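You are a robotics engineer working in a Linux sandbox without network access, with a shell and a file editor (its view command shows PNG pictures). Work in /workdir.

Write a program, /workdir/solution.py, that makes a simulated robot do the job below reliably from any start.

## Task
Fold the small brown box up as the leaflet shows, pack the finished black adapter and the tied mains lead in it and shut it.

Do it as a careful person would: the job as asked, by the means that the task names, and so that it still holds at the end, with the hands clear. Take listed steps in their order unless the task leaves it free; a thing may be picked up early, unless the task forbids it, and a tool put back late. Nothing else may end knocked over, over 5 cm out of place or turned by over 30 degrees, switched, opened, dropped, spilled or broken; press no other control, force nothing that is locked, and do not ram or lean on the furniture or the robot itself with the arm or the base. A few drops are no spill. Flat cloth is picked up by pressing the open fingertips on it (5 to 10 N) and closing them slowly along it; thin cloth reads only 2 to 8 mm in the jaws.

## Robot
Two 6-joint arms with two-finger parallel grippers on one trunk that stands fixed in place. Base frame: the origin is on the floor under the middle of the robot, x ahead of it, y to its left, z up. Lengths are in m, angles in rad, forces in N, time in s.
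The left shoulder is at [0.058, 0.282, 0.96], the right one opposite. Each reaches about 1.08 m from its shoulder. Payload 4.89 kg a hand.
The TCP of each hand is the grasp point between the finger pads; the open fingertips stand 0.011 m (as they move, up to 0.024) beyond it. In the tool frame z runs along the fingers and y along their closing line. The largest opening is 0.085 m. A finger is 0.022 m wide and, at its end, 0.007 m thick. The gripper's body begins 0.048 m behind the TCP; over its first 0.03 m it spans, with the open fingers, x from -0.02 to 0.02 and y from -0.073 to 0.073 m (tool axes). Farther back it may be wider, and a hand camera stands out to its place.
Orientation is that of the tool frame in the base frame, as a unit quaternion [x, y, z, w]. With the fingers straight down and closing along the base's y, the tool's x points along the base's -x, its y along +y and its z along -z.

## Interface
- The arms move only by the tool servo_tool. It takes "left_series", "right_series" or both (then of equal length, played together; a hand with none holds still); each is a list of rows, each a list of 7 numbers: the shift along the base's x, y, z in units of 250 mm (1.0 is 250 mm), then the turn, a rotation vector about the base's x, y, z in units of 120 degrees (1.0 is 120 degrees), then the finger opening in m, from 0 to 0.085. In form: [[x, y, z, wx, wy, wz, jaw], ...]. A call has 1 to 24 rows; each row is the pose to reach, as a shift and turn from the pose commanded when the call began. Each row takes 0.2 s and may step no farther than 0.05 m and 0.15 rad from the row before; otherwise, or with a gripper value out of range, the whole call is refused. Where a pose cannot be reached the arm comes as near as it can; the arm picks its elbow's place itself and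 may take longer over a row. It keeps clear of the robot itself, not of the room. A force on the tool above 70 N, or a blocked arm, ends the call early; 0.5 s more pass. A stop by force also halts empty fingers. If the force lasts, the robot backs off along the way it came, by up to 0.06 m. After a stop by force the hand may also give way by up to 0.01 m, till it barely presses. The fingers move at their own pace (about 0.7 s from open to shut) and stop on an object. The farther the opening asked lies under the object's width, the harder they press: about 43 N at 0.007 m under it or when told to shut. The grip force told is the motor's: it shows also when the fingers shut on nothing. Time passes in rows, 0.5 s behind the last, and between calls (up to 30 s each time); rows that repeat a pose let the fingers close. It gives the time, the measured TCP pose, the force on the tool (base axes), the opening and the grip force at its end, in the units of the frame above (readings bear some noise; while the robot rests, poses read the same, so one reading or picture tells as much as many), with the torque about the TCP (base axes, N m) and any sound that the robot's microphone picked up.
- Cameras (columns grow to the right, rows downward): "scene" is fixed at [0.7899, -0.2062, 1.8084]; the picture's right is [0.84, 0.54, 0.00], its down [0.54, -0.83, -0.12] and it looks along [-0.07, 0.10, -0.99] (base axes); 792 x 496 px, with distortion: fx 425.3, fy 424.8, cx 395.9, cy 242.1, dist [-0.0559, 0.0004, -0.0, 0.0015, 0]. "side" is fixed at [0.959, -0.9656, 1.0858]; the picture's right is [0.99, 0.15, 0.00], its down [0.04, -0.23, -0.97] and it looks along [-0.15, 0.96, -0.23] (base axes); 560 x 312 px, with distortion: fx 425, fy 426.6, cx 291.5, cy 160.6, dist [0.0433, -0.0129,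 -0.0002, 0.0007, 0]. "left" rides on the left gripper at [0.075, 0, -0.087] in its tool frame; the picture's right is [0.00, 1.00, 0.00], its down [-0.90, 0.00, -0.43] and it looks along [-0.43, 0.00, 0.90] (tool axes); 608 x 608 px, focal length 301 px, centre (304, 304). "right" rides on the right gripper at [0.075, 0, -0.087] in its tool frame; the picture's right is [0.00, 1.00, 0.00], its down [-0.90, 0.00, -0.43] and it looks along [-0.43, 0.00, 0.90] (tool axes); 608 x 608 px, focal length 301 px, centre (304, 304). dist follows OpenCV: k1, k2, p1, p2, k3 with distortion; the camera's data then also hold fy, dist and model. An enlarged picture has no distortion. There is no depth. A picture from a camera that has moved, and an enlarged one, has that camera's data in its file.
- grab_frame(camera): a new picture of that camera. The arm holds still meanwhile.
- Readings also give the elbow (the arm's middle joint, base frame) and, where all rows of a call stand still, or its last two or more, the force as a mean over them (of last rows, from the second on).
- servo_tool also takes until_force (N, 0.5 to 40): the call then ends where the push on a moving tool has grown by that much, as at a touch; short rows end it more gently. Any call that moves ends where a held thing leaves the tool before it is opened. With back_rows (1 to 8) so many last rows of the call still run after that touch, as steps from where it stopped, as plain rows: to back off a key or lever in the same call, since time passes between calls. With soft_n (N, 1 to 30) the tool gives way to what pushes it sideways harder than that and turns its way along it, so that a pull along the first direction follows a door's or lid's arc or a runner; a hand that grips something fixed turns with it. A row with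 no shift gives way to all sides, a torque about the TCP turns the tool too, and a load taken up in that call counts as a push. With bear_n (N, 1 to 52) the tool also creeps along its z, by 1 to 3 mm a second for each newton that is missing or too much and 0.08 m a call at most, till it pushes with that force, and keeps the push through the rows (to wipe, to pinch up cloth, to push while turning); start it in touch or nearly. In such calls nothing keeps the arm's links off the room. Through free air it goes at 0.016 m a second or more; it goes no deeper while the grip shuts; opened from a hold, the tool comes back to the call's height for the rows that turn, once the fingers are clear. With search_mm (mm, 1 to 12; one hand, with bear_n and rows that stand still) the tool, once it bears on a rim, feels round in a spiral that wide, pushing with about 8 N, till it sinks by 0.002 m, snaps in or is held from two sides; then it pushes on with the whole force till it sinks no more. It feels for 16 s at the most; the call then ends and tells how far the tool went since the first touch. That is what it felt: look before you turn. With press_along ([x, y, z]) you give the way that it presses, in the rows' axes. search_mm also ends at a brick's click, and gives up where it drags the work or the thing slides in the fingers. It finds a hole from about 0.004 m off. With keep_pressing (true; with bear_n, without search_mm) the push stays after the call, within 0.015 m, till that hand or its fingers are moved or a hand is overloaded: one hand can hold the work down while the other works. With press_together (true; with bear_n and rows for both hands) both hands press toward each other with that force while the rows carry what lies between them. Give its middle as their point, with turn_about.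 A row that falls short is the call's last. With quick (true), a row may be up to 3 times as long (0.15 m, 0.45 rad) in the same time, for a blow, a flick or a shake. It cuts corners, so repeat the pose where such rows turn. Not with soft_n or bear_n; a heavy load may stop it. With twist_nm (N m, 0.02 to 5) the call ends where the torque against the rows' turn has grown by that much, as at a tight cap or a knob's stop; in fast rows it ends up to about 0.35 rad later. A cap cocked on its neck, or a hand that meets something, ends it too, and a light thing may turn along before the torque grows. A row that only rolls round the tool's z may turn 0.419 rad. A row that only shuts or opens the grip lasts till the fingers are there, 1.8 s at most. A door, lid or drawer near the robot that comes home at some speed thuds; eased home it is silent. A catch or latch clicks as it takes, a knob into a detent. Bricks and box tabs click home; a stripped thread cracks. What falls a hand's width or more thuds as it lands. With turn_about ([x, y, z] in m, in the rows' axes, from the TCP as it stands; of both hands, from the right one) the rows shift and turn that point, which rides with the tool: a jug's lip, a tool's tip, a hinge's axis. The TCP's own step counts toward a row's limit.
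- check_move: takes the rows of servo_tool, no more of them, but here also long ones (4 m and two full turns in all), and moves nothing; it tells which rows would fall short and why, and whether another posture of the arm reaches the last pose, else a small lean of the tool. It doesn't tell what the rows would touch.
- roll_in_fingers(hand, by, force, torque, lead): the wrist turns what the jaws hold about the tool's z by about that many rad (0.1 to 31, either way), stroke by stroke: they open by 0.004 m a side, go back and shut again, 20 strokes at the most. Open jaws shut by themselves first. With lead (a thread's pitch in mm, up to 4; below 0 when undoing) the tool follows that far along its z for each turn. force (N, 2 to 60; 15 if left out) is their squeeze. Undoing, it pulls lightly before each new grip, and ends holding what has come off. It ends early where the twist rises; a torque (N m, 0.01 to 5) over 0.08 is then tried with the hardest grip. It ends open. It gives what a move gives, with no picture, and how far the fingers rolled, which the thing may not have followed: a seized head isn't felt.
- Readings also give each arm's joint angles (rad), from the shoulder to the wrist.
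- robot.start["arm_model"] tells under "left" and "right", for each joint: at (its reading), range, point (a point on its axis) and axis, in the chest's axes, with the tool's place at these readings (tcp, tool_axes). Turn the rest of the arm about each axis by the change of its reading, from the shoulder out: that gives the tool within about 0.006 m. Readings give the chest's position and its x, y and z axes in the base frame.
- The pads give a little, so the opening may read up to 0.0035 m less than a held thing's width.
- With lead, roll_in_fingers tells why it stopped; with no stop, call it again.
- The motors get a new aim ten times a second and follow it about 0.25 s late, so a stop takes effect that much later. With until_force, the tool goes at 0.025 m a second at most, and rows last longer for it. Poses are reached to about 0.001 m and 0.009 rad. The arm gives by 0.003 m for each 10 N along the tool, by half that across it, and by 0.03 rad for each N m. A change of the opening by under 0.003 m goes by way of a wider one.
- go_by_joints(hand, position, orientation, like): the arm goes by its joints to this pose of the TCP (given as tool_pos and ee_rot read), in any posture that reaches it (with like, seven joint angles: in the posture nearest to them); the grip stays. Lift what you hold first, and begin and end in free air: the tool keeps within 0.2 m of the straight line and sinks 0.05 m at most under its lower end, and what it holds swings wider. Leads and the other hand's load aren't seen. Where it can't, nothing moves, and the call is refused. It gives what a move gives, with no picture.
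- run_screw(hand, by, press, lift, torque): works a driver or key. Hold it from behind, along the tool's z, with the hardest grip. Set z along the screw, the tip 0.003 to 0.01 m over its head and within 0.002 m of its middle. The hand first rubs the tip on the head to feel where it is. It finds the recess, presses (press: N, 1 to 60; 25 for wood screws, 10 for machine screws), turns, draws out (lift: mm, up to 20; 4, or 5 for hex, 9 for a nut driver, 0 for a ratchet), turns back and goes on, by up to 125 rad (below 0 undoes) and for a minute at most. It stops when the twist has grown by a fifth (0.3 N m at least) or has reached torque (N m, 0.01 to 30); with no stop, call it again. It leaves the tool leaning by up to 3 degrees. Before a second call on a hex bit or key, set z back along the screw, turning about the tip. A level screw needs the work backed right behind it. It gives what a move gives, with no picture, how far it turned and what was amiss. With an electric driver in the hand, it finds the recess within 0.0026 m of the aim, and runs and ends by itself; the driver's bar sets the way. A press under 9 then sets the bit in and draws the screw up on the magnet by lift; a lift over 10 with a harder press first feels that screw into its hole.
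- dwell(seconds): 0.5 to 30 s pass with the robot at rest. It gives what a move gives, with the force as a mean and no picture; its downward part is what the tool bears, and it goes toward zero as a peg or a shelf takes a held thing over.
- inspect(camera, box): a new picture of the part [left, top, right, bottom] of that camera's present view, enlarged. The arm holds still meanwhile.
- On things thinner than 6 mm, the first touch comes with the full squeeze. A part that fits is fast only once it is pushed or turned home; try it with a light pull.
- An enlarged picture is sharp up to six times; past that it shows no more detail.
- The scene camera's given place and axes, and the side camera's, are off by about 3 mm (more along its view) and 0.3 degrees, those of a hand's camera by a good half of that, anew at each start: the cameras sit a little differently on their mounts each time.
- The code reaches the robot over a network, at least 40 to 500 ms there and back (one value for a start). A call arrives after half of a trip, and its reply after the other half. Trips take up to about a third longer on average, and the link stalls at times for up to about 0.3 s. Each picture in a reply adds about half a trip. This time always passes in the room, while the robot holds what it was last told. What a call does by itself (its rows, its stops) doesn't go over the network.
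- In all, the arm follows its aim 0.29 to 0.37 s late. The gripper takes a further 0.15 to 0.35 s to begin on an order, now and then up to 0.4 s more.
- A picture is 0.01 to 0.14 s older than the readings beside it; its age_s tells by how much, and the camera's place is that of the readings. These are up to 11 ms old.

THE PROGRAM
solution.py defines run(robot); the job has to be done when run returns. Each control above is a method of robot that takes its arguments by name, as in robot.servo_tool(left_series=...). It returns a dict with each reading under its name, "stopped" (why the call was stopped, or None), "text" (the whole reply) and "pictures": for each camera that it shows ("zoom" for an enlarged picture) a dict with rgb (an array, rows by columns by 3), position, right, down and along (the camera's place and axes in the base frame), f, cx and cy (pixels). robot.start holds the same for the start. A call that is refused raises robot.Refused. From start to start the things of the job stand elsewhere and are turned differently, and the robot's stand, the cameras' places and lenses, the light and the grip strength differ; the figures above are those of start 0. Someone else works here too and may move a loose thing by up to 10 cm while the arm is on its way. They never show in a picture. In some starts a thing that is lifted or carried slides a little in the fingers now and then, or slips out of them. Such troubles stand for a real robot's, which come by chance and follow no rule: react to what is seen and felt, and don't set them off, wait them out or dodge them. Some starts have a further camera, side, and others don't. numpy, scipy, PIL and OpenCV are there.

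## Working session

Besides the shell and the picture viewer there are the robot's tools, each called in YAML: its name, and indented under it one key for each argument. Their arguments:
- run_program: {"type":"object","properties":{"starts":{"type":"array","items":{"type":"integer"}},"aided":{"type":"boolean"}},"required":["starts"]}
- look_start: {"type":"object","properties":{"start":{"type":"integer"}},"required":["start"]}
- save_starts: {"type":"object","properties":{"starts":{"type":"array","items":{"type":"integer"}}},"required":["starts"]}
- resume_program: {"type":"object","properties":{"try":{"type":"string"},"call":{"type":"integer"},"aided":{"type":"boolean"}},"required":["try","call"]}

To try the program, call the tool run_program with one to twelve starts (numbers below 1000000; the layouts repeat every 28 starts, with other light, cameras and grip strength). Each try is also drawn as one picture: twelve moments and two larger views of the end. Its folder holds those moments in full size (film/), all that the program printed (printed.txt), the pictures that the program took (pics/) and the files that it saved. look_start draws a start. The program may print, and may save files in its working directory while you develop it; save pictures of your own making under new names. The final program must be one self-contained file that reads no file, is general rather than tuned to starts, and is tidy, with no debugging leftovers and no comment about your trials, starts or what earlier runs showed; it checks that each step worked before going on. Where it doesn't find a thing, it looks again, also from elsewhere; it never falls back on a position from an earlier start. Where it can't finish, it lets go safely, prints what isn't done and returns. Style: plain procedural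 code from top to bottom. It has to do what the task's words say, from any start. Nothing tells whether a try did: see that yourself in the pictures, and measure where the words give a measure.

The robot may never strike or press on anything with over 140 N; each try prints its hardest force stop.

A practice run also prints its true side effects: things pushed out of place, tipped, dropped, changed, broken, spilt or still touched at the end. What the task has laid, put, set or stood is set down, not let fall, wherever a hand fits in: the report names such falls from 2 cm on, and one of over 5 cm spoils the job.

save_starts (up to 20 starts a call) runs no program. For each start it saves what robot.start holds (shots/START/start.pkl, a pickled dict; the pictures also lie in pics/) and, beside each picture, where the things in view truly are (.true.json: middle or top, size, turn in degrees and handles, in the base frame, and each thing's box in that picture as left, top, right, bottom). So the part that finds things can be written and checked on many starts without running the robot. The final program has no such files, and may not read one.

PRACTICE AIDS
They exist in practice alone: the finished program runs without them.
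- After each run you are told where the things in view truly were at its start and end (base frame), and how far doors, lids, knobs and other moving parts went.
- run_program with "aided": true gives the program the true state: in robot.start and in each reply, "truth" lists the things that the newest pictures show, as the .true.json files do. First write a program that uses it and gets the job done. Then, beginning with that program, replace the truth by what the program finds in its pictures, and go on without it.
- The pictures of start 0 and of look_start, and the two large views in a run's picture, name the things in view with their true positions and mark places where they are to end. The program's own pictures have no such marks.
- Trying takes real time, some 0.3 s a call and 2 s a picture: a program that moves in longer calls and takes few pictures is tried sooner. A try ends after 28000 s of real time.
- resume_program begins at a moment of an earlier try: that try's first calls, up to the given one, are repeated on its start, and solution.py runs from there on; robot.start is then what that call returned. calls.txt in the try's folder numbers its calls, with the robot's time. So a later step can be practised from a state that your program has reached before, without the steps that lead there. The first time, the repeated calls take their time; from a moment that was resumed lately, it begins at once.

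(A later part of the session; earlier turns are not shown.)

```bash
cd /workdir && cat parts/10_geometry.py parts/20_arm.py parts/30_motion.py
```

```text
"""Fold the mailer box, pack the adapter and the mains lead in it, and shut it.

Lengths are in mm and angles in degrees, except where the robot is called.
Frames are 4 x 4 matrices; a hand's pose is a pair (frame of the TCP, jaw opening).
Box frame:   origin under the middle of the box's floor, y toward the lid, z up.
Bench frame: origin on the bench's front edge, x toward the leaflet, y to the left, z up.
"""
import re
from contextlib import suppress
from functools import partial
from itertools import product
from operator import itemgetter
from types import SimpleNamespace

import cv2
import numpy as np
from scipy import ndimage
from scipy.optimize import least_squares
from scipy.spatial.distance import cdist
from scipy.spatial.transform import Rotation

HANDS = ("left", "right")
OTHER = {"left": "right", "right": "left"}
LEFTWARD = {"left": 1, "right": -1}

job = SimpleNamespace()  # all that is known about the robot and the work; run() fills it


class Setback(Exception):
    """A move, a look or a step went wrong."""


class ShortOfAim(Setback):
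    """An arm could not take a pose."""


# ---------------------------------------------------------------- frames

def shift(x=0.0, y=0.0, z=0.0):
    frame = np.eye(4)
    frame[:3, 3] = x, y, z
    return frame


def turn(axis, angle):
    i, j = {"x": (1, 2), "y": (2, 0), "z": (0, 1)}[axis]
    frame = np.eye(4)
    frame[i, i], frame[j, i] = polar(1.0, angle)
    frame[j, j], frame[i, j] = frame[i, i], -frame[j, i]
    return frame


def turn_by_vector(vector):
    frame = np.eye(4)
    frame[:3, :3] = Rotation.from_rotvec(vector, degrees=True).as_matrix()
    return frame


def turn_between(first, second):
    """Rotation vector that takes the axes of the first frame to those of the second."""
    return Rotation.from_matrix(second[:3, :3] @ first[:3, :3].T).as_rotvec(degrees=True)


def polar(radius, angle):
    return radius * np.cos(np.radians(angle)), radius * np.sin(np.radians(angle))


def heading(vector):
    return np.degrees(np.arctan2(vector[1], vector[0]))


def wrap(angle, period=360.0):
    return (angle + period / 2) % period - period / 2


def placed(x, y, yaw, z=0.0):
    return shift(x, y, z) @ turn("z", yaw)


def carry(frame, points):
    return np.asarray(points, float) @ frame[:3, :3].T + frame[:3, 3]


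def within(outer, frame):
    """x, y and yaw of a frame as seen from another."""
    relative = np.linalg.inv(outer) @ frame
    return relative[0, 3], relative[1, 3], heading(relative[:, 0])


def lifted(points, z):
    points = np.asarray(points, float)
    return np.concatenate([points, np.full(points.shape[:-1] + (1,), z)], axis=-1)


def rectangle(x0, x1, y0, y1):
    return np.array([(x0, y0), (x1, y0), (x1, y1), (x0, y1)], float)


# ---------------------------------------------------------------- the box's cutting pattern

CARD = 1.5
BLANK_MIDDLE = 52.0


def cutting_pattern():
    """For each panel: the panel it hangs on, its hinge frame (x points outward), its outline."""
    panels = {
        "floor": (None, np.eye(4), rectangle(-86, 86, -62.2, 62.2)),
        "front wall": ("floor", placed(0, -62.2, -90), rectangle(-86, 86, -117.9, -62.2)),
        "wall top": ("front wall", placed(0, -117.9, -90), rectangle(-85, 85, -122.8, -117.9)),
        "inner wall": ("wall top", placed(0, -122.8, -90),
                       np.array([(-81, -178.6), (81, -178.6), (84, -122.8), (-84, -122.8)])),
        "back wall": ("floor", placed(0, 62.2, 90), rectangle(-86, 86, 62.2, 118.2)),
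        "lid": ("back wall", placed(0, 118.2, 90), rectangle(-83, 83, 118.2, 235.4)),
        "flap": ("lid", placed(0, 235.4, 90),
                 np.array([(-78.5, 235.4), (78.5, 235.4), (66.5, 284.5), (-66.5, 284.5)])),
    }
    ear = np.array([(88, 60), (141, 60), (141, 100), (131, 120), (88, 120)])
    wing = np.array([(83, 123.5), (92, 125), (102, 131.5), (113, 144), (131.5, 175),
                     (131.5, 212), (83, 230.5)])
    for side, x in (("left", -1), ("right", 1)):
        outward = 90 - 90 * x
        panels[f"{side} side"] = ("floor", placed(86 * x, 0, outward),
                                  rectangle(86 * x, 142 * x, -60, 60))
        panels[f"{side} wing"] = ("lid", placed(82.5 * x, 194, outward), wing * (x, 1))
        for end, y in (("front", -1), ("back", 1)):
            panels[f"{side} {end} ear"] = (f"{side} side", placed(86 * x, 60 * y, 90 * y),
                                           ear * (x, y))
    return panels


PANELS = cutting_pattern()


def panel_frames(angles):
    """The frames that take each panel from the flat blank to its folded place."""
    frames = {None: np.eye(4)}
    for name, (parent, hinge, _) in PANELS.items():
        axis = hinge @ shift(z=CARD / 2)
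        frames[name] = frames[parent] @ axis @ turn("y", -angles.get(name, 0)) @ np.linalg.inv(axis)
    return frames


def panel_outlines(box, angles):
    frames = panel_frames(angles)
    return [carry(box @ frames[name], lifted(PANELS[name][2], CARD / 2)) for name in PANELS]


def rim_points(spacing):
    """Points along the panels' edges in the flat blank: their panels' numbers, places and directions."""
    found = []
    for number, (_, _, outline) in enumerate(PANELS.values()):
        for start, end in zip(outline, np.roll(outline, -1, axis=0)):
            length = np.linalg.norm(end - start)
            found += [(number, start + (end - start) * distance / length, (end - start) / length)
                      for distance in np.arange(3, length - 2, spacing)]
    numbers, places, directions = map(np.array, zip(*found))
    return numbers, lifted(places, CARD / 2), lifted(directions, 0)


FINE_RIM, COARSE_RIM = rim_points(4), rim_points(25)


def folded(box, angles, numbers, points):
    """Where points of the flat blank, on the panels with these numbers, are in the folded box."""
    frames = (box @ np.array(list(panel_frames(angles).values())[1:]))[numbers]
    return np.einsum("nij,nj->ni", frames[:, :3, :3], points) + frames[:, :3, 3]


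# ---------------------------------------------------------------- hands and arms

UPPER_ARM, FOREARM, WRIST_ASIDE, WRIST_AHEAD, WRIST_TO_TCP = 425.0, 392.0, 134.0, 100.0, 242.0
HALF_FINGER = 11.0
ARM_MARGINS = np.outer([32] * 18 + [-4] * 36, (0, 0, 0, 1))  # the robot keeps wide of its upper arms
BACK_MARGINS = np.outer([10] * 40 + [-10] * 14, (0, 0, 0, 1))  # joints have corners; hands are slim
LEAFLET_LEAN, LEAFLET_WIDTH, LEAFLET_HEIGHT, WALL_DISTANCE = 20.0, 425.0, 290.0, 520.0


def tip_length(jaw):
    """How far the fingertips stand beyond the TCP; they swing forward as the jaws close."""
    return 11 + 0.93 * (np.sqrt(57.15 ** 2 - (jaw / 2 - 4.9) ** 2) - 43)


def hand_pose(frame, point, camera, lean=0.0, toward=0.0, jaw=0.0, corner=(0.0, 0.0)):
    """The pose that puts the fingertips, or a corner of them (tool x, y), on a point of a frame.

    The hand points down with its camera at the heading `camera`, and its wrist leans over by
    `lean` to the heading `toward`."""
    tilt = turn("z", toward) @ turn("y", lean) @ turn("z", camera - toward) @ turn("x", 180)
    return frame @ shift(*point) @ tilt @ shift(-corner[0], -corner[1], -tip_length(jaw)), jaw


def tip_of(pose):
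    return carry(pose[0], (0, 0, tip_length(pose[1])))


def raised(pose, height):
    return shift(z=height) @ pose[0], pose[1]


def with_jaw(pose, jaw):
    return pose[0], jaw


def beads(start, end, radius, count):
    """A limb as a row of spheres (x, y, z, radius)."""
    return lifted(start + np.outer(np.arange(count) / (count - 1), end - start), radius)


def gap_between(first, second):
    return (cdist(first[:, :3], second[:, :3]) - first[:, 3:] - second[:, 3]).min()


def arm_shape(hand, pose):
    """The arm at a pose as spheres, and how much room its own build leaves it there."""
    across, closing, along, tcp = pose[0][:3].T
    shoulder, side, up = job.shoulder[hand], -LEFTWARD[hand], np.array([0, 0, 1.0])
    wrist = tcp - WRIST_TO_TCP * along
    distance = max(np.hypot(*(wrist - shoulder)[:2]), WRIST_ASIDE)
    pan = heading(wrist - shoulder) - side * np.degrees(np.arcsin(WRIST_ASIDE / distance))
    ahead, inward = lifted([polar(1, pan), polar(side, pan + 90)], 0)
    pivot = (along @ ahead) * up - along[2] * ahead
    pivot /= np.linalg.norm(pivot)
    forearm_end = wrist - WRIST_AHEAD * pivot - WRIST_ASIDE * inward
    span = np.array([ahead, up]) @ (forearm_end - shoulder)
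    length = np.linalg.norm(span)
    cosine = (UPPER_ARM ** 2 + length ** 2 - FOREARM ** 2) / (2 * UPPER_ARM * length)
    out, high = polar(UPPER_ARM, heading(span) + np.degrees(np.arccos(np.clip(cosine, -1, 1))))
    elbow = shoulder + out * ahead + high * up
    near = np.vstack([beads(shoulder - 160 * up, shoulder + 20 * up, 65, 4),
                      beads(shoulder + 40 * inward, shoulder + 158 * inward, 60, 4),
                      beads(shoulder + 138 * inward, elbow + 138 * inward, 50, 10)])
    middle = np.vstack([beads(elbow + 27 * inward, elbow + 147 * inward, 58, 4),
                        beads(elbow + 7 * inward, forearm_end + 7 * inward, 42, 10)])
    knuckle, finger = (40 + pose[1] / 8) * closing, pose[1] / 2 * closing
    far = np.vstack([beads(forearm_end - 13 * inward, forearm_end + 134 * inward, 42, 5),
                     beads(wrist - 70 * pivot, wrist + 10 * pivot, 42, 3),
                     beads(wrist - 20 * along, wrist + 155 * along, 42, 6),
                     beads(tcp - 110 * along + 45 * across, tcp - 92 * along + 78 * across, 22, 2),
                     beads(tcp - 65 * along + knuckle, tcp + finger, 20, 3),
                     beads(tcp - 65 * along - knuckle, tcp - finger, 20, 3)])
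    roll = np.degrees(np.arccos(np.clip(-across @ pivot, -1, 1)))
    mount = lifted([shoulder - 310 * up], 150)
    room = min(UPPER_ARM + FOREARM - 8 - length, length - 156, 3 * (172 - roll),
               gap_between(np.vstack([near, mount]), far[:14]) - 38, gap_between(near, far[14:]) - 26)
    return np.vstack([near, middle, far]), room


def room_at_back(spheres):
    """How far an arm stays from the leaflet and from the wall behind it."""
    x, y, z = carry(np.linalg.inv(job.leaflet), spheres[:, :3]).T
    cosine, sine = polar(1, LEAFLET_LEAN)
    off = [np.maximum(z * sine - x * cosine, 0), np.maximum(abs(y) - LEAFLET_WIDTH / 2, 0),
           np.maximum(z - LEAFLET_HEIGHT, 0)]
    to_wall = WALL_DISTANCE - carry(np.linalg.inv(job.bench), spheres[:, :3])[:, 0]
    return (np.minimum(np.linalg.norm(off, axis=0), to_wall) - spheres[:, 3]).min()


def room_for(hand, poses, other_pose=None):
    """The least room that an arm has over some poses; below zero it can't take them."""
    rooms = []
    other = arm_shape(OTHER[hand], other_pose)[0] + ARM_MARGINS if other_pose else None
    for pose in poses:
        spheres, room = arm_shape(hand, pose)
        rooms += [room, room_at_back(spheres + BACK_MARGINS)]
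        if other_pose:
            rooms.append(gap_between(spheres + ARM_MARGINS, other))
    return min(rooms)


def first_with_room(choices, room_of, wanted):
    """The first of some choices that has the room wanted, else the roomiest; and its room."""
    best = (None, -np.inf)
    for choice in choices:
        room = room_of(choice)
        if room >= wanted:
            return choice, room
        if room > best[1]:
            best = choice, room
    return best


# ---------------------------------------------------------------- moving

ROW_STEP, ROW_TURN, ROWS_A_CALL = 42.0, 8.3, 24


def measured_pose(hand):
    frame = shift(*np.multiply(job.reading[f"{hand}_tool_pos"], 1000))
    frame[:3, :3] = Rotation.from_quat(job.reading[f"{hand}_ee_rot"]).as_matrix()
    return frame, float(np.clip(job.reading[f"{hand}_gripper_width"] * 1000, 0, 85))


def force_on(hand):
    return np.array(job.reading[f"{hand}_contact_force"])


def between(first, second, share):
    frame = turn_by_vector(share * turn_between(first, second)) @ first
    frame[:3, 3] = first[:3, 3] + share * (second[:3, 3] - first[:3, 3])
    return frame


def cut_into_rows(paths, step):
    """Rows {hand: pose} that take the hands through their paths, pose by pose together."""
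    rows, last = [], {hand: job.aim[hand] for hand in paths}
    for index in range(max(map(len, paths.values()))):
        goal = {hand: path[min(index, len(path) - 1)] for hand, path in paths.items()}
        count = 1 + int(max(max(np.linalg.norm((goal[hand][0] - last[hand][0])[:3, 3]) / step,
                                np.linalg.norm(turn_between(last[hand][0], goal[hand][0])) / ROW_TURN)
                            for hand in paths))
        rows += [{hand: (between(last[hand][0], goal[hand][0], (part + 1) / count), goal[hand][1])
                  for hand in paths} for part in range(count)]
        last = goal
    return rows


def servo_row(origin, pose):
    return [*((pose[0] - origin[0])[:3, 3] / 250).tolist(),
            *(turn_between(origin[0], pose[0]) / 120).tolist(), float(pose[1]) / 1000]


def servo_series(rows):
    return {f"{hand}_series": [servo_row(job.aim[hand], row[hand]) for row in rows] for hand in rows[0]}


def follow(paths, step=ROW_STEP, rest=0, **options):
    """Take one or both hands through lists of poses; tells whether an awaited touch ended the move.

    Card that leaves the jaws is no reason to stop; a thing that is being carried is."""
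    rows = cut_into_rows(paths, step)
    rows += rows[-1:] * rest
    while rows:
        batch = rows[:ROWS_A_CALL]
        job.reading = job.robot.servo_tool(**servo_series(batch), **options)
        job.clicked |= "click" in job.reading["text"]
        stopped = job.reading["stopped"]
        fell_short = re.search(r"out of reach.*", job.reading["text"])
        number = re.search(r"row (\d+)", stopped or (fell_short[0] if fell_short else ""))
        done = min(int(number[1]), len(batch)) if number else len(batch)
        job.aim.update(batch[done - 1])
        astray = max(map(miss_of, paths)) > 20
        if stopped or fell_short or astray:
            for hand in paths:
                take_aim(hand)
        if stopped and "as much as was asked" in stopped:
            return True
        if stopped and (job.load or "left the tool" not in stopped):
            raise Setback(stopped)
        if astray and not stopped:
            raise ShortOfAim("an arm fell short of its aim")
        rows = rows[max(done - 1, 1) if stopped else done:]
        rows[:1] = cut_into_rows({hand: [row[hand] for row in rows[:1]] for hand in paths}, ROW_STEP)
    return False


def move(hand, *poses, **options):
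    return follow({hand: poses}, **options)


def wait(seconds):
    job.reading = job.robot.dwell(seconds=seconds)


def miss_of(hand):
    """How far a hand is from where it was sent; a degree counts as a millimetre."""
    frame, aim = measured_pose(hand)[0], job.aim[hand][0]
    return np.linalg.norm([(frame - aim)[:3, 3], turn_between(frame, aim)])


def take_aim(hand, trust=1.0):
    """Reckon the next moves from where the hand is, more than from where it was sent."""
    job.aim[hand] = between(job.aim[hand][0], measured_pose(hand)[0], trust), job.aim[hand][1]


def lower_until_touch(hand, pose, force, beyond):
    """Lower a hand to a pose and so far beyond it; gives how far above the pose it came to rest."""
    move(hand, raised(pose, -beyond), until_force=force, step=4)
    return measured_pose(hand)[0][2, 3] - pose[0][2, 3]


def set_jaw(hand, jaw):
    move(hand, with_jaw(job.aim[hand], jaw), rest=3)


def lean_and_roll(hand, pose):
    """A pose's lean as a rotation vector, and its camera's heading on the wrist's own range."""
    along = pose[0][:3, 2]
    lean = np.array([*polar(np.degrees(np.arccos(np.clip(-along[2], -1, 1))), heading(-along) + 90), 0])
    camera = heading((turn_by_vector(-lean) @ pose[0])[:, 0])
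    wrist = carry(pose[0], (0, 0, -WRIST_TO_TCP))
    homeward = 180 + heading(wrist - job.shoulder[hand])
    homeward += LEFTWARD[hand] * heading((np.hypot(*(wrist - job.shoulder[hand])[:2]), WRIST_ASIDE))
    return np.r_[lean, homeward + wrap(camera - homeward)]


def box_shape(box):
    return lifted(folded(box, job.angles, *COARSE_RIM[:2]), 0)


def thing_shape(name, frame):
    thing = THINGS[name]
    ends = [(end - np.sign(end) * thing.width / 3, 0, thing.height - thing.width / 2) for end in thing.ends]
    return beads(*carry(frame, ends), thing.width / 2 + 3, 6)


def over(spheres, pose):
    """A pose, raised as far as a hand and its load need to pass over what lies near it."""
    tip = tip_of(pose)
    near = spheres[np.linalg.norm(spheres[:, :2] - tip[:2], axis=1) < 115 + spheres[:, 3]]
    top = (near[:, 2] + near[:, 3]).max(initial=job.bench[2, 3])
    return raised(pose, max(top + (48 if job.load else 30) - tip[2], 0))


def routes(goals, bow, work):
    """For each hand the poses on a bowed line to its goal, all of them over the work."""
    ends = {hand: [np.r_[tip_of(pose), lean_and_roll(hand, pose)] for pose in (job.aim[hand], goal)]
            for hand, goal in goals.items()}
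    count = 1 + int(max(max((np.linalg.norm((end - start)[:3]) + 2 * np.linalg.norm(bow)) / (ROW_STEP - 3),
                            np.linalg.norm((end - start)[3:]) / (ROW_TURN - 0.5))
                        for start, end in ends.values()))
    paths = {hand: [over(work, job.aim[hand])] for hand in goals}
    for share, (hand, (start, end)) in product(np.arange(1, count + 1) / count, ends.items()):
        state = start + share * (end - start)
        aside = np.sin(np.pi * share) * job.bench[:3, :3] @ np.multiply(bow, (1, LEFTWARD[hand], 1))
        frame = shift(*state[:3] + aside) @ turn_by_vector(state[3:6])
        paths[hand].append(over(work, hand_pose(frame, (0, 0, 0), state[6], jaw=goals[hand][1])))
    return paths


def room_on_the_way(paths):
    """The least room that the arms have along some paths; a thing that is carried must stay over the bench."""
    rooms = []
    for poses in zip(*paths.values()):
        both = {**job.aim, **dict(zip(paths, poses))}
        for hand, pose in zip(paths, poses):
            rooms.append(room_for(hand, [pose], both[OTHER[hand]]))
            if job.load:
                rooms += [room_at_back(beads(*carry(pose[0], [(-50, 0, 15), (50, 0, 15)]), 25, 2)),
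                          within(job.bench, pose[0])[0] - 25]
    return min(rooms)


def travel(goals):
    """Take the hands round each other and the leaflet to their goals, or to above low ones."""
    work = np.vstack([box_shape(job.box)]
                     + [thing_shape(name, frame) for name, frame in job.things.items() if name != job.load])
    bows = [(0, 0, 0), (0, 0, 80)] + [(*polar(size, angle), 0) for size in (70, 150) for angle in range(0, 360, 45)]
    choices = [routes(goals, bow, work) for bow in bows]
    if job.load:
        choices.sort(key=lambda paths: max(tip_of(pose)[2] for path in paths.values() for pose in path) // 25)
    at_ends = room_on_the_way({hand: [path[0], path[-1]] for hand, path in choices[0].items()})
    follow(first_with_room(choices, room_on_the_way, min(15, at_ends - 5))[0], rest=1)
    for hand in goals:
        take_aim(hand, 0.4 if miss_of(hand) < 3 else 1)


def draw_back(hand):
    """Take a hand up and away from the work, in the first direction that its arm allows."""
    frame, jaw = job.aim[hand]
    upward = [(0, 0, 70)] + [(*polar(40, angle), 70) for angle in range(0, 360, 45)]
    retreats = [(frame @ shift(z=-70), jaw)] + [(shift(*offset) @ frame, jaw) for offset in upward]
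    for retreat in sorted(retreats, key=lambda pose: -min(room_for(hand, [pose], job.aim[OTHER[hand]]), 8)):
        check = job.robot.check_move(**servo_series(cut_into_rows({hand: [retreat]}, 15)))
        if "fall short" not in check["text"]:
            move(hand, retreat, step=15)
            return


def let_go():
    """Set down what is still held, open the fingers, and draw both hands back from the work."""
    for hand in HANDS:
        if job.load and job.aim[hand][1] == 0 and measured_pose(hand)[1] > 10:
            lower_until_touch(hand, raised(job.aim[hand], job.bench[2, 3] - tip_of(job.aim[hand])[2]), 4, 0)
    job.load = None
    for hand in HANDS:
        if tip_of(job.aim[hand])[2] < job.bench[2, 3] + 220:
            width = measured_pose(hand)[1]
            if width > 0.8:
                with suppress(Setback):
                    set_jaw(hand, min(width + 12, 85))
            with suppress(Setback):
                draw_back(hand)
```

```bash
cd /workdir && cat parts/40_vision.py parts/50_survey.py
```

```text
# ---------------------------------------------------------------- pictures

USUAL_BENCH_HEIGHT = 740.0  # only where the search begins; the height is then measured
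BENCH_LENGTH = 916.0
ROWS_ABOVE_FINGERS = 325
BETWEEN_OPEN_FINGERS = np.s_[ROWS_ABOVE_FINGERS:440, 210:398]
CAMERA_MOUNT = shift(75, 0, -87) @ turn("y", -25.5) @ turn("z", 90)
BALL = np.array([(*polar(np.cos(rise), angle), np.sin(rise))
                 for rise in (-1.2, -0.6, 0, 0.6, 1.2) for angle in range(0, 360, 30)])


def make_view(camera, picture):
    """A picture with its camera's frame, its brown parts, and the parts that no arm hides."""
    frame = np.eye(4)
    frame[:3] = np.array([picture["right"], picture["down"], picture["along"],
                          np.multiply(picture["position"], 1000)]).T
    if camera in HANDS:
        frame = measured_pose(camera)[0] @ CAMERA_MOUNT
    rgb = picture["rgb"].astype(np.float32)
    red, green, blue = np.moveaxis(cv2.GaussianBlur(rgb, (0, 0), 0.7), 2, 0)
    view = SimpleNamespace(
        camera=camera, frame=frame, rgb=rgb, warmth=red - blue, tint=(red - blue) / (red + blue + 20),
        focal=np.array([picture["f"], picture.get("fy", picture["f"])]),
        centre=np.array([picture["cx"], picture["cy"]]) - 0.5,
        distortion=picture.get("dist", np.zeros(5)), free=np.ones(rgb.shape[:2], np.uint8))
    view.brown = ((view.tint > 0.085) & (red > green)).astype(np.uint8)
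    for hand in HANDS:
        if hand == camera:
            view.free[ROWS_ABOVE_FINGERS:] = 0
            view.free[BETWEEN_OPEN_FINGERS] = measured_pose(hand)[1] > 80
            continue
        for sphere in arm_shape(hand, measured_pose(hand))[0]:
            shell = sphere[:3] + (sphere[3] + 6) * BALL
            if carry(np.linalg.inv(frame), shell)[:, 2].min() > 20:
                paint(view.free, outline_of(view, shell), 0)
    return view


def look(camera):
    return make_view(camera, job.robot.grab_frame(camera=camera)["pictures"][camera])


def project(view, points):
    local = carry(np.linalg.inv(view.frame @ job.mount_error[view.camera]), points)
    x, y = np.moveaxis(local[..., :2] / np.maximum(local[..., 2:], 1), -1, 0)
    k1, k2, p1, p2, _ = view.distortion
    square = np.minimum(x * x + y * y, 2)
    gain = 1 + k1 * square + k2 * square ** 2
    bent = np.stack([x * gain + 2 * p1 * x * y + p2 * (square + 2 * x * x),
                     y * gain + 2 * p2 * x * y + p1 * (square + 2 * y * y)], axis=-1)
    return bent * view.focal + view.centre


def paint(image, polygon, value):
    cv2.fillPoly(image, [np.round(polygon.clip(-9999, 9999) * 16).astype(np.int32)], value, shift=4)


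def sample(image, pixels):
    return cv2.remap(image.astype(np.float32), pixels.astype(np.float32), None, cv2.INTER_LINEAR)


def outline_of(view, corners):
    return cv2.convexHull(project(view, corners).astype(np.float32))[:, 0]


def covered_by(view, corners, places):
    """Which places a view shows within the outline of a body with these corners."""
    mask = np.zeros(view.free.shape, np.uint8)
    paint(mask, outline_of(view, corners), 1)
    return sample(mask, project(view, places)) > 0


def grid(x0, x1, y0, y1, cell):
    """Points of a frame's plane; rows run along y, columns along x."""
    return lifted(np.dstack(np.meshgrid(np.arange(x0, x1, cell), np.arange(y0, y1, cell))), 0)


def cell_of(points):
    return points[0, 1, 0] - points[0, 0, 0]


def from_above(views, images, points):
    """The mean of what the views show at some points, and whether any of them shows each."""
    total = weight = 0
    for view, image in zip(views, images):
        pixels = project(view, points)
        shown = sample(view.free, pixels) > 0.99
        total, weight = total + sample(image, pixels) * shown, weight + shown
    return (total / np.maximum(weight, 1)).astype(np.float32), weight > 0


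def best_match(image, points, patches, yaws):
    """Where the edges of some (polygon, shade) patches fit a top view best: the score, the frame."""
    cell, fine = cell_of(points), 6
    half = int(max(np.linalg.norm(polygon, axis=1).max() for polygon, _ in patches) / cell) + 4
    slopes = np.array(np.gradient(cv2.GaussianBlur(image, (0, 0), 1)))
    slopes /= np.hypot(ndimage.maximum_filter(np.hypot(*slopes), 3), 0.08)
    best = (-1.0, None)
    for yaw in yaws:
        pattern = np.zeros((2 * half * fine + 1,) * 2, np.float32)
        for polygon, shade in patches:
            paint(pattern, (polygon @ turn("z", -yaw)[:2, :2] / cell + half) * fine, shade)
        edges = np.array(np.gradient(cv2.GaussianBlur(pattern, (0, 0), 0.6 * fine)[::fine, ::fine]))
        score = sum(cv2.filter2D(slope, -1, edge, borderType=cv2.BORDER_CONSTANT)
                    for slope, edge in zip(slopes, edges)) / np.hypot(*edges).sum()
        if score.max() > best[0]:
            best = score.max(), shift(*points.reshape(-1, 3)[score.argmax()]) @ turn("z", yaw)
    return best


# ---------------------------------------------------------------- finding the box

def search_blank(views):
    """The rough frame of the flat blank, wherever it lies around the robot."""
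    plane, points = shift(z=USUAL_BENCH_HEIGHT), grid(-200, 1500, -1300, 1300, 6)
    brown, shown = from_above(views, [view.brown for view in views], carry(plane, points))
    brown[~shown] = 0.3
    footprint = [(outline * 0.985, 1) for _, _, outline in PANELS.values()]
    return plane @ best_match(brown, points, footprint, range(0, 360, 4))[1]


def silhouette(view, box, angles):
    mask = np.zeros(view.free.shape, np.uint8)
    for outline in panel_outlines(box, angles):
        paint(mask, project(view, outline), 1)
    return mask


def match_edges(view, box, angles, reach):
    """Pair points on the box's expected outline with the card's edges in a picture."""
    numbers, points, directions = FINE_RIM

    def shown(flat_points):
        return project(view, folded(box, angles, numbers, flat_points))

    pixels = shown(points)
    normals = (shown(points + directions) - pixels)[:, ::-1] * (1, -1)
    normals /= np.linalg.norm(normals, axis=1, keepdims=True) + 1e-9
    probes = pixels[:, None] + normals[:, None] * np.array([-5, -2.5, 2.5, 5])[:, None]
    outward = sample(silhouette(view, box, angles), probes) @ (0.5, 0.5, -0.5, -0.5)
    sought = (abs(outward) > 0.95) & (sample(view.free, probes).min(axis=1) > 0.99)
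    normals *= np.sign(outward)[:, None]
    outer_face = np.sign(((shown(points + (0, 0, 1)) - pixels) * normals).sum(axis=1))
    points = points + np.outer(outer_face, (0, 0, CARD / 2))
    pixels = shown(points)
    steps = np.arange(-reach - 2, reach + 2.01, 0.25)
    rays = pixels[:, None] + normals[:, None] * steps[:, None]
    fall = -ndimage.gaussian_filter1d(sample(view.warmth, rays), 3, order=1, mode="nearest") * 4
    fall *= sample(view.brown, rays + 3 * normals[:, None]) < 0.5
    offsets = steps[fall.argmax(axis=1)]
    found = sought & (fall.max(axis=1) > 4) & (abs(offsets) <= reach)
    return SimpleNamespace(view=view, sought=sought.sum(), numbers=numbers[found], points=points[found],
                           normals=normals[found], pixels=(pixels + normals * offsets[:, None])[found])


def fit_box(views, box, angles, free_height=False, calibrate=False):
    """Refine the box's frame and its folds' angles on its outline, with the cameras' mounts if asked.

    Gives the share of the outline that agrees, the frame and the angles."""
    cameras = sorted({view.camera for view in views}) if calibrate else []

    def changed(values):
        place, bends, errors = np.split(values, (4, 4 + len(angles)))
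        for camera, error in zip(cameras, errors.reshape(-1, 6)):
            error = error * (1 if camera in HANDS else 2)
            job.mount_error[camera] = shift(*error[:3] * 1.7) @ turn_by_vector(error[3:] * 0.17)
        return (box @ placed(*place[:3], place[3] * free_height),
                {name: angle + 2 * bend for (name, angle), bend in zip(angles.items(), bends)})

    def misses(values):
        state = changed(values)
        return np.concatenate([((project(match.view, folded(*state, match.numbers, match.points))
                                 - match.pixels) * match.normals).sum(axis=1) for match in matches])

    def costs(values):
        miss = misses(values)
        return np.r_[miss / (1 + (4 * miss / reach) ** 2) ** 0.4, values[:4] / 100, values[4:]]

    values = np.zeros(4 + len(angles) + 6 * len(cameras))
    for reach in (10, 5, 2.5):
        matches = [match_edges(view, *changed(values), reach) for view in views]
        values = least_squares(costs, values, max_nfev=15, xtol=1e-3).x
    return (abs(misses(values)) < 1.5).sum() / max(sum(match.sought for match in matches), 60), *changed(values)


def misfit(views, box, angles):
    """In how many pixels the box's silhouette and the brown of the views differ."""
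    return sum(np.count_nonzero((silhouette(view, box, angles) ^ view.brown) & view.free) for view in views)


def estimate_fold(views, box, angles, panel):
    """The angle of one fold that fits the views best; in doubt, the one expected."""
    expected = angles.get(panel, 0)
    return min([expected, *range(-60 if panel.endswith("ear") else 0, 121, 6)],
               key=lambda angle: misfit(views, box, {**angles, panel: angle}) + 4 * abs(angle - expected))


def search_moved_box(views, box, angles):
    """The rough frame of a box that has been moved, by ever finer trials around the best one so far."""
    for size in (100, 50, 50, 25, 25, 12, 12, 6, 3):
        box = min((box @ placed(*np.multiply(trial, (size, size, size / 3))) for trial in product((0, -1, 1), repeat=3)),
                  key=lambda frame: misfit(views, frame, angles))
    return box


# ---------------------------------------------------------------- finding the bench and the leaflet

def strongest_line(points, weights, headings, lowest, highest):
    """The line that gathers the most weight: its length, its normal's heading, its distance."""
    lines = []
    for angle in headings:
        sums, edges = np.histogram(points @ polar(1, angle), np.arange(lowest, highest, 2.0), weights=weights)
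        sums = ndimage.gaussian_filter1d(sums, 1.2)
        lines.append((sums.max(), angle, edges[sums.argmax()] + 1))
    return max(lines)


def find_bench(views):
    """Find the bench by its thin brown rim, and the foot of the leaflet on it."""
    middle = shift(*carry(job.box, (0, BLANK_MIDDLE, 0)))
    plane = grid(-750, 750, -750, 750, 2.5)
    light, shown = from_above(views, [view.rgb.min(axis=2) for view in views], carry(middle, plane))
    tint, _ = from_above(views, [view.tint for view in views], carry(middle, plane))
    blank = np.zeros(shown.shape, np.uint8)
    for outline in panel_outlines(np.linalg.inv(middle) @ job.box, {}):
        paint(blank, (outline[:, :2] + 750) / 2.5, 1)
    usable = ndimage.binary_erosion(shown & (blank == 0), iterations=3)

    rim = np.minimum(cv2.morphologyEx(tint, cv2.MORPH_TOPHAT, np.ones((7, 7))) * 10, 1) * usable
    spots, weights = plane[rim > 0.3][:, :2], rim[rim > 0.3]
    length, yaw, front = strongest_line(spots, weights, np.arange(-75, 75, 0.25), -270, -20)
    job.bench = middle @ turn("z", yaw) @ shift(front)
    inside = abs(spots @ polar(1, yaw) - front - 250) < 230
    ends = [strongest_line(spots[inside], weights[inside], [yaw + 90], *span)
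            for span in ((-720, -260), (260, 720))]
    clearer_end = max(ends)[2]
    job.bench = job.bench @ shift(y=clearer_end - np.sign(clearer_end) * BENCH_LENGTH / 2)

    rise = np.dstack(np.gradient(cv2.GaussianBlur(light, (0, 0), 1))[::-1]) @ polar(1, yaw) * usable
    spots = carry(np.linalg.inv(job.bench) @ middle, plane[rise > 10])[:, :2]
    width, yaw, depth = strongest_line(spots, rise[rise > 10] / 20, np.arange(-15, 15, 0.5), 300, 440)
    along = spots[abs(spots @ polar(1, yaw) - depth) < 3] @ polar(1, yaw + 90)
    centres = np.arange(-250, 250, 5)
    counts = (abs(along - centres[:, None]) < LEAFLET_WIDTH / 2).sum(axis=1)
    job.leaflet = job.bench @ turn("z", yaw) @ shift(depth, centres[counts >= counts.max() - 2].mean())
    return min(length / 2, max(ends)[0], width) > 25


# ---------------------------------------------------------------- finding the adapter and the lead

# A thing's frame has its origin under the place where it is gripped, and x along its length.
# Its lane is the span of y in the box in which its middle is to end.
# Its marks are the light and dark patches that it shows from above, at the height marks_at.
THINGS = {
    "adapter": SimpleNamespace(
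        ends=(-71, 52), width=58, height=47, lane=(-25, -8),
        grip_width=58, grip_height=14, felt_widths=(30, 65), marks_at=38.5,
        marks=[(rectangle(-52, 52, -28, 28), -0.12), (rectangle(-41, 33, -26, -7), -0.25),
               (np.array([(-8, -27), (2.5, -27), (-0.9, 28), (-4.7, 28)]), 0.25),
               (rectangle(4.5, 43, -2, 26), 0.8)]),
    "lead": SimpleNamespace(
        ends=(-68, 54), width=28, height=30, lane=(24, 50),
        grip_width=22, grip_height=7, felt_widths=(19, 37), marks_at=20,
        marks=[(rectangle(-52, -18, -14, 14), -0.8), (rectangle(-18, 41, -11, 11), -0.8),
               (rectangle(41, 54, -7, 7), -0.8), (rectangle(2, 6, -11, 11), 3.0),
               (rectangle(-67, -52, -11, -8), 0.8), (rectangle(-67, -52, 8, 11), 0.8)]),
}
FAINT, DOUBTFUL, LIKELY, CERTAIN = 0.28, 0.33, 0.39, 0.5  # scores of sightings
CARD_SHADE = 0.2  # all that is brown counts as this light, so that the box's shadows make no marks


def top_view(name, view, points):
    """How light, and how brown, a view is at those of some points in the bench frame where a thing may be."""
    places = carry(job.bench, points)
    light, shown = from_above([view], [cv2.GaussianBlur(view.rgb.mean(axis=2), (0, 0), 0.6)], places)
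    depth, aside, _ = np.moveaxis(carry(np.linalg.inv(job.leaflet), places), 2, 0)
    shown &= (points[..., 0] > 0) & ((depth < -12) | (abs(aside) > LEAFLET_WIDTH / 2 + 15))
    if name == "lead" and "adapter" in job.things:
        corners = carry(job.things["adapter"], list(product((-62, 56), (-32, 32), (0, 50))))
        shown &= ~covered_by(view, corners, places)
    usual = np.median(light[shown]) if shown.any() else 0
    shade = np.log((light + 5) / (usual + 5)).clip(-1.2, 1.2) * shown
    brown = from_above([view], [view.brown], places)[0] * shown
    return shade + brown * (CARD_SHADE - shade), brown


def tumbled_adapters(view, points):
    """The frames that the adapter may have, going by its brown band, which shows however it lies."""
    def cord_behind(frame):
        light = sample(view.rgb.mean(axis=2), project(view, carry(frame, grid(-90, -50, -30, 30, 1) + (0, 0, 30))))
        return cv2.morphologyEx(np.log(light + 5), cv2.MORPH_BLACKHAT, np.ones((9, 9)))[:, :28].mean()

    top = (0, 0, 52)
    brown = top_view("adapter", view, points + top)[1] > 0.3
    thin = brown & ~ndimage.binary_opening(brown, np.ones((round(12 / cell_of(points)),) * 2))
    within_rim = carry(job.bench, lifted(rectangle(12, 450, 15 - BENCH_LENGTH / 2, BENCH_LENGTH / 2 - 15), 0))
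    streaks, _ = ndimage.label(thin & covered_by(view, within_rim, carry(job.bench, points + top)), np.ones((3, 3)))
    for number in np.flatnonzero(np.bincount(streaks.ravel())[1:] > 12) + 1:
        spots = points[streaks == number][:, :2]
        middle = spots.mean(axis=0)
        _, yaw, offset = strongest_line(spots - middle, np.ones(len(spots)), range(0, 180, 3), -30, 30)
        straight = spots[abs((spots - middle) @ polar(1, yaw) - offset) < 4]
        if len(straight) and 26 < np.ptp(straight @ polar(1, yaw + 90)) < 85:
            frame = job.bench @ placed(*straight.mean(axis=0), yaw, points[0, 0, 2])
            body, shown = from_above([view], [view.brown], carry(frame, grid(-42, 43, -8, 9, 2) + top))
            if shown.all() and body.mean() < 0.15:
                yield max(frame, frame @ turn("z", 180), key=cord_behind)


def is_tied_bundle(shade, points, frame):
    """Whether a top view shows a dark bar with a white tie at a frame, as the lead does however it lies."""
    def patch(*bounds):
        return sample(shade, (carry(frame, grid(*bounds, 1)) - points[0, 0])[..., :2] / cell_of(points))

    beside = min(np.median(patch(-45, 45, 19, 27)), np.median(patch(-45, 45, -26, -18)))
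    return beside - np.median(patch(-48, 42, -9, 10)) > 0.35 and patch(-6, 15, -10, 11).max() > 0.4


def search_thing(name, view, points, yaws):
    """How well a thing is seen over some points of the bench, and its frame."""
    shade, _ = top_view(name, view, points + (0, 0, THINGS[name].marks_at))
    score, frame = best_match(shade, points, THINGS[name].marks, yaws)
    if name == "adapter" and score < LIKELY:
        for tumbled in tumbled_adapters(view, points):
            return LIKELY, tumbled
    if name == "lead" and FAINT < score < LIKELY and is_tied_bundle(shade, points, frame):
        score = LIKELY
    return score, job.bench @ frame


# ---------------------------------------------------------------- looking the bench over

# Places to look from: depth on the bench, distance from its middle, roll away from the robot.
LOOKOUTS = [(225, 220, 0), (290, 330, 0), (160, 130, 0), (160, 350, 0), (290, 130, 0)]
CALIBRATION_LOOKOUTS = [(200, 150, 100), (225, 150, -45), LOOKOUTS[0]]
LOOKOUT_HEIGHT = 330.0


def lookout_pose(hand, depth, aside, roll, height=LOOKOUT_HEIGHT):
    """A hand's pose at a lookout, or as near to it as the arm has room for."""
    side = LEFTWARD[hand]
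    offsets = sorted(product((0, -30, 30, -60, 60, -90), (0, -40, 40, -80, -120, -170, -220)), key=np.linalg.norm)
    poses = (hand_pose(job.bench, (depth + deeper, side * max(aside + wider, 110), height), 180 - side * roll, jaw=85)
             for deeper, wider in offsets)
    return first_with_room(poses, lambda pose: room_for(hand, [pose]), 20)[0]


def look_from(*lookout):
    for _ in range(2):
        try:
            travel({hand: lookout_pose(hand, *lookout) for hand in HANDS})
            break
        except ShortOfAim:
            let_go()
    return [look(hand) for hand in HANDS]


def resting_pose(hand, other_poses):
    """A pose for an idle hand that leaves the other arm room."""
    poses = (lookout_pose(hand, depth, aside, 0) for aside in (220, 330, 450) for depth in (225, 130, 310))
    return first_with_room(poses, lambda pose: room_for(OTHER[hand], other_poses, pose),
                           min(30, room_for(OTHER[hand], other_poses)))[0]


def locate_box(views, panels=()):
    """Measure the box's place and its folds, the panels named being in doubt; tells whether it was seen."""
    agreement, box, _ = fit_box(views, job.box, job.angles)
    if agreement < 0.7:
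        found = search_moved_box(views, job.box, job.angles)
        box = max((agreement, box), fit_box(views, found, job.angles), key=itemgetter(0))[1]
    angles = dict(job.angles)
    for panel in panels:
        angles[panel] = estimate_fold(views, box, angles, panel)
    agreement, box, angles = fit_box(views, box, angles)
    if agreement > 0.65:
        job.box, job.angles = box, angles
    return agreement > 0.65


def is_over_floor(frame):
    x, y, _ = within(job.box, frame)
    return abs(x) < 86 and abs(y) < 62


def lid_is_raised():
    return job.angles.get("back wall", 0) > 12


def is_on_box(frame):
    """Whether a thing lies in the box, or on its back wall or its lid."""
    x, y, z = carry(np.linalg.inv(job.box), frame[:3, 3])
    return z > 10 or (abs(x) < 86 and -62 < y < (118 if lid_is_raised() else 235))


def sight_thing(name, views, near=None, span=100, cell=2.5, twist=180, height=0):
    """The best sighting (score, frame) of a thing: within a span and a twist of a frame, or anywhere."""
    points, yaw = grid(-40, 500, -520, 520, cell), 0
    if near is not None:
        x, y, yaw = within(job.bench, near)
        points = grid(x - span, x + span, y - span, y + span, cell)
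    yaws = yaw + np.arange(-twist, twist, 2 * cell)
    return max((search_thing(name, view, points + (0, 0, height), yaws) for view in views), key=itemgetter(0))


def grip_pose(name, frame, camera):
    return hand_pose(frame, (0, 0, THINGS[name].grip_height), camera, jaw=THINGS[name].grip_width)


def hands_by_nearness(frame):
    return HANDS if within(job.bench, frame)[1] > 0 else HANDS[::-1]


def look_closely(name, hand, frame):
    """Look for a thing under a hand that hovers over it; tells whether it is there.

    Over the lid it may lie higher than the bench."""
    view, (x, y, _) = look(hand), within(job.box, frame)
    heights = (0, 25, 50) if abs(x) < 100 and 62 < y < 240 else (0,)
    sightings = {height: sight_thing(name, [view], frame, 160, 1.5, 60 if is_over_floor(frame) else 180, height)
                 for height in heights}
    score, frame = sightings[max(heights, key=lambda height: sightings[height][0] - 0.05 * bool(height))]
    if score >= LIKELY:
        job.things[name] = frame
    return score >= LIKELY


def hover_pose(grip):
    return with_jaw(raised(grip, 100), 85)


def hover_and_look(name, frame):
    """Bring a hand over the place where a thing should be, and look; tells whether it is there."""
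    hovers = [(hand, hover_pose(grip_pose(name, frame, camera)))
              for hand in hands_by_nearness(frame) for camera in (0, 180, 90, 270)]
    (hand, hover), room = first_with_room(hovers, lambda choice: room_for(choice[0], choice[1:]), 15)
    if room < 0:
        return False
    with suppress(ShortOfAim):
        travel({hand: hover, OTHER[hand]: resting_pose(OTHER[hand], [hover])})
    return look_closely(name, hand, frame)


def locate_thing(name, views):
    """Find a loose thing where it last was, else anywhere; a doubtful sighting gets a close look."""
    last = job.things.pop(name, None)
    if last is not None:
        score, frame = sight_thing(name, views, last)
        if score > DOUBTFUL and np.linalg.norm((frame - last)[:2, 3]) < 22:
            job.things[name] = last
            return True
    score, frame = sight_thing(name, views)
    if score > CERTAIN:
        job.things[name] = frame
    elif score > DOUBTFUL:
        hover_and_look(name, frame)
    return name in job.things


def survey(panels=(), things=THINGS):
    """Find the box and the loose things, from one lookout after another."""
    box_seen, missing = False, [name for name in things if name not in job.packed]
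    for number, lookout in enumerate(LOOKOUTS):
        views = look_from(*lookout)
        box_seen = box_seen or locate_box(views, panels)
        if number and missing:
            views.append(look("scene"))
        missing = [name for name in missing if not locate_thing(name, views)]
        if box_seen and not missing:
            return
    if not box_seen:
        raise Setback("the box was not found")


def find_workplace():
    """Find the blank, the bench and the leaflet; where the arms hide them, move the arms and look again."""
    for inward, sideways in ((0, 0), (100, 120), (0, -200)):
        if inward or sideways:
            follow({hand: [(shift(-inward, LEFTWARD[hand] * sideways, 60) @ job.aim[hand][0], 85)] for hand in HANDS})
        views = [look(camera) for camera in ("scene", *HANDS)]
        agreement, job.box, _ = fit_box(views, search_blank(views), {}, free_height=True, calibrate=True)
        if agreement > 0.7 and find_bench(views[:1]):
            return
    raise Setback("the blank and the bench were not found")


def feel_bench_height():
    """Touch the middle of the blank, and correct the heights that the pictures gave."""
    poses = [(hand, hand_pose(job.box, (0, BLANK_MIDDLE, CARD), job.near)) for hand in HANDS]
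    hand, pose = max(poses, key=lambda choice: room_for(choice[0], choice[1:]))
    travel({hand: pose, OTHER[hand]: resting_pose(OTHER[hand], [pose])})
    error = lower_until_touch(hand, pose, 4, 15)
    if abs(error) > 12:
        raise Setback("the blank was not felt where it was seen")
    job.box, job.bench, job.leaflet = (shift(z=error) @ frame for frame in (job.box, job.bench, job.leaflet))


def calibrate_hand_cameras():
    """Find how the cameras sit on the hands, from views of the flat blank at several rolls."""
    for _ in range(3):
        views = [view for lookout in CALIBRATION_LOOKOUTS for view in look_from(*lookout)]
        locate_box(views[-2:])
        agreement, box, _ = fit_box(views, job.box, {}, calibrate=True)
        if agreement > 0.8:
            job.box = box
            return
    raise Setback("the views of the blank don't agree")
```

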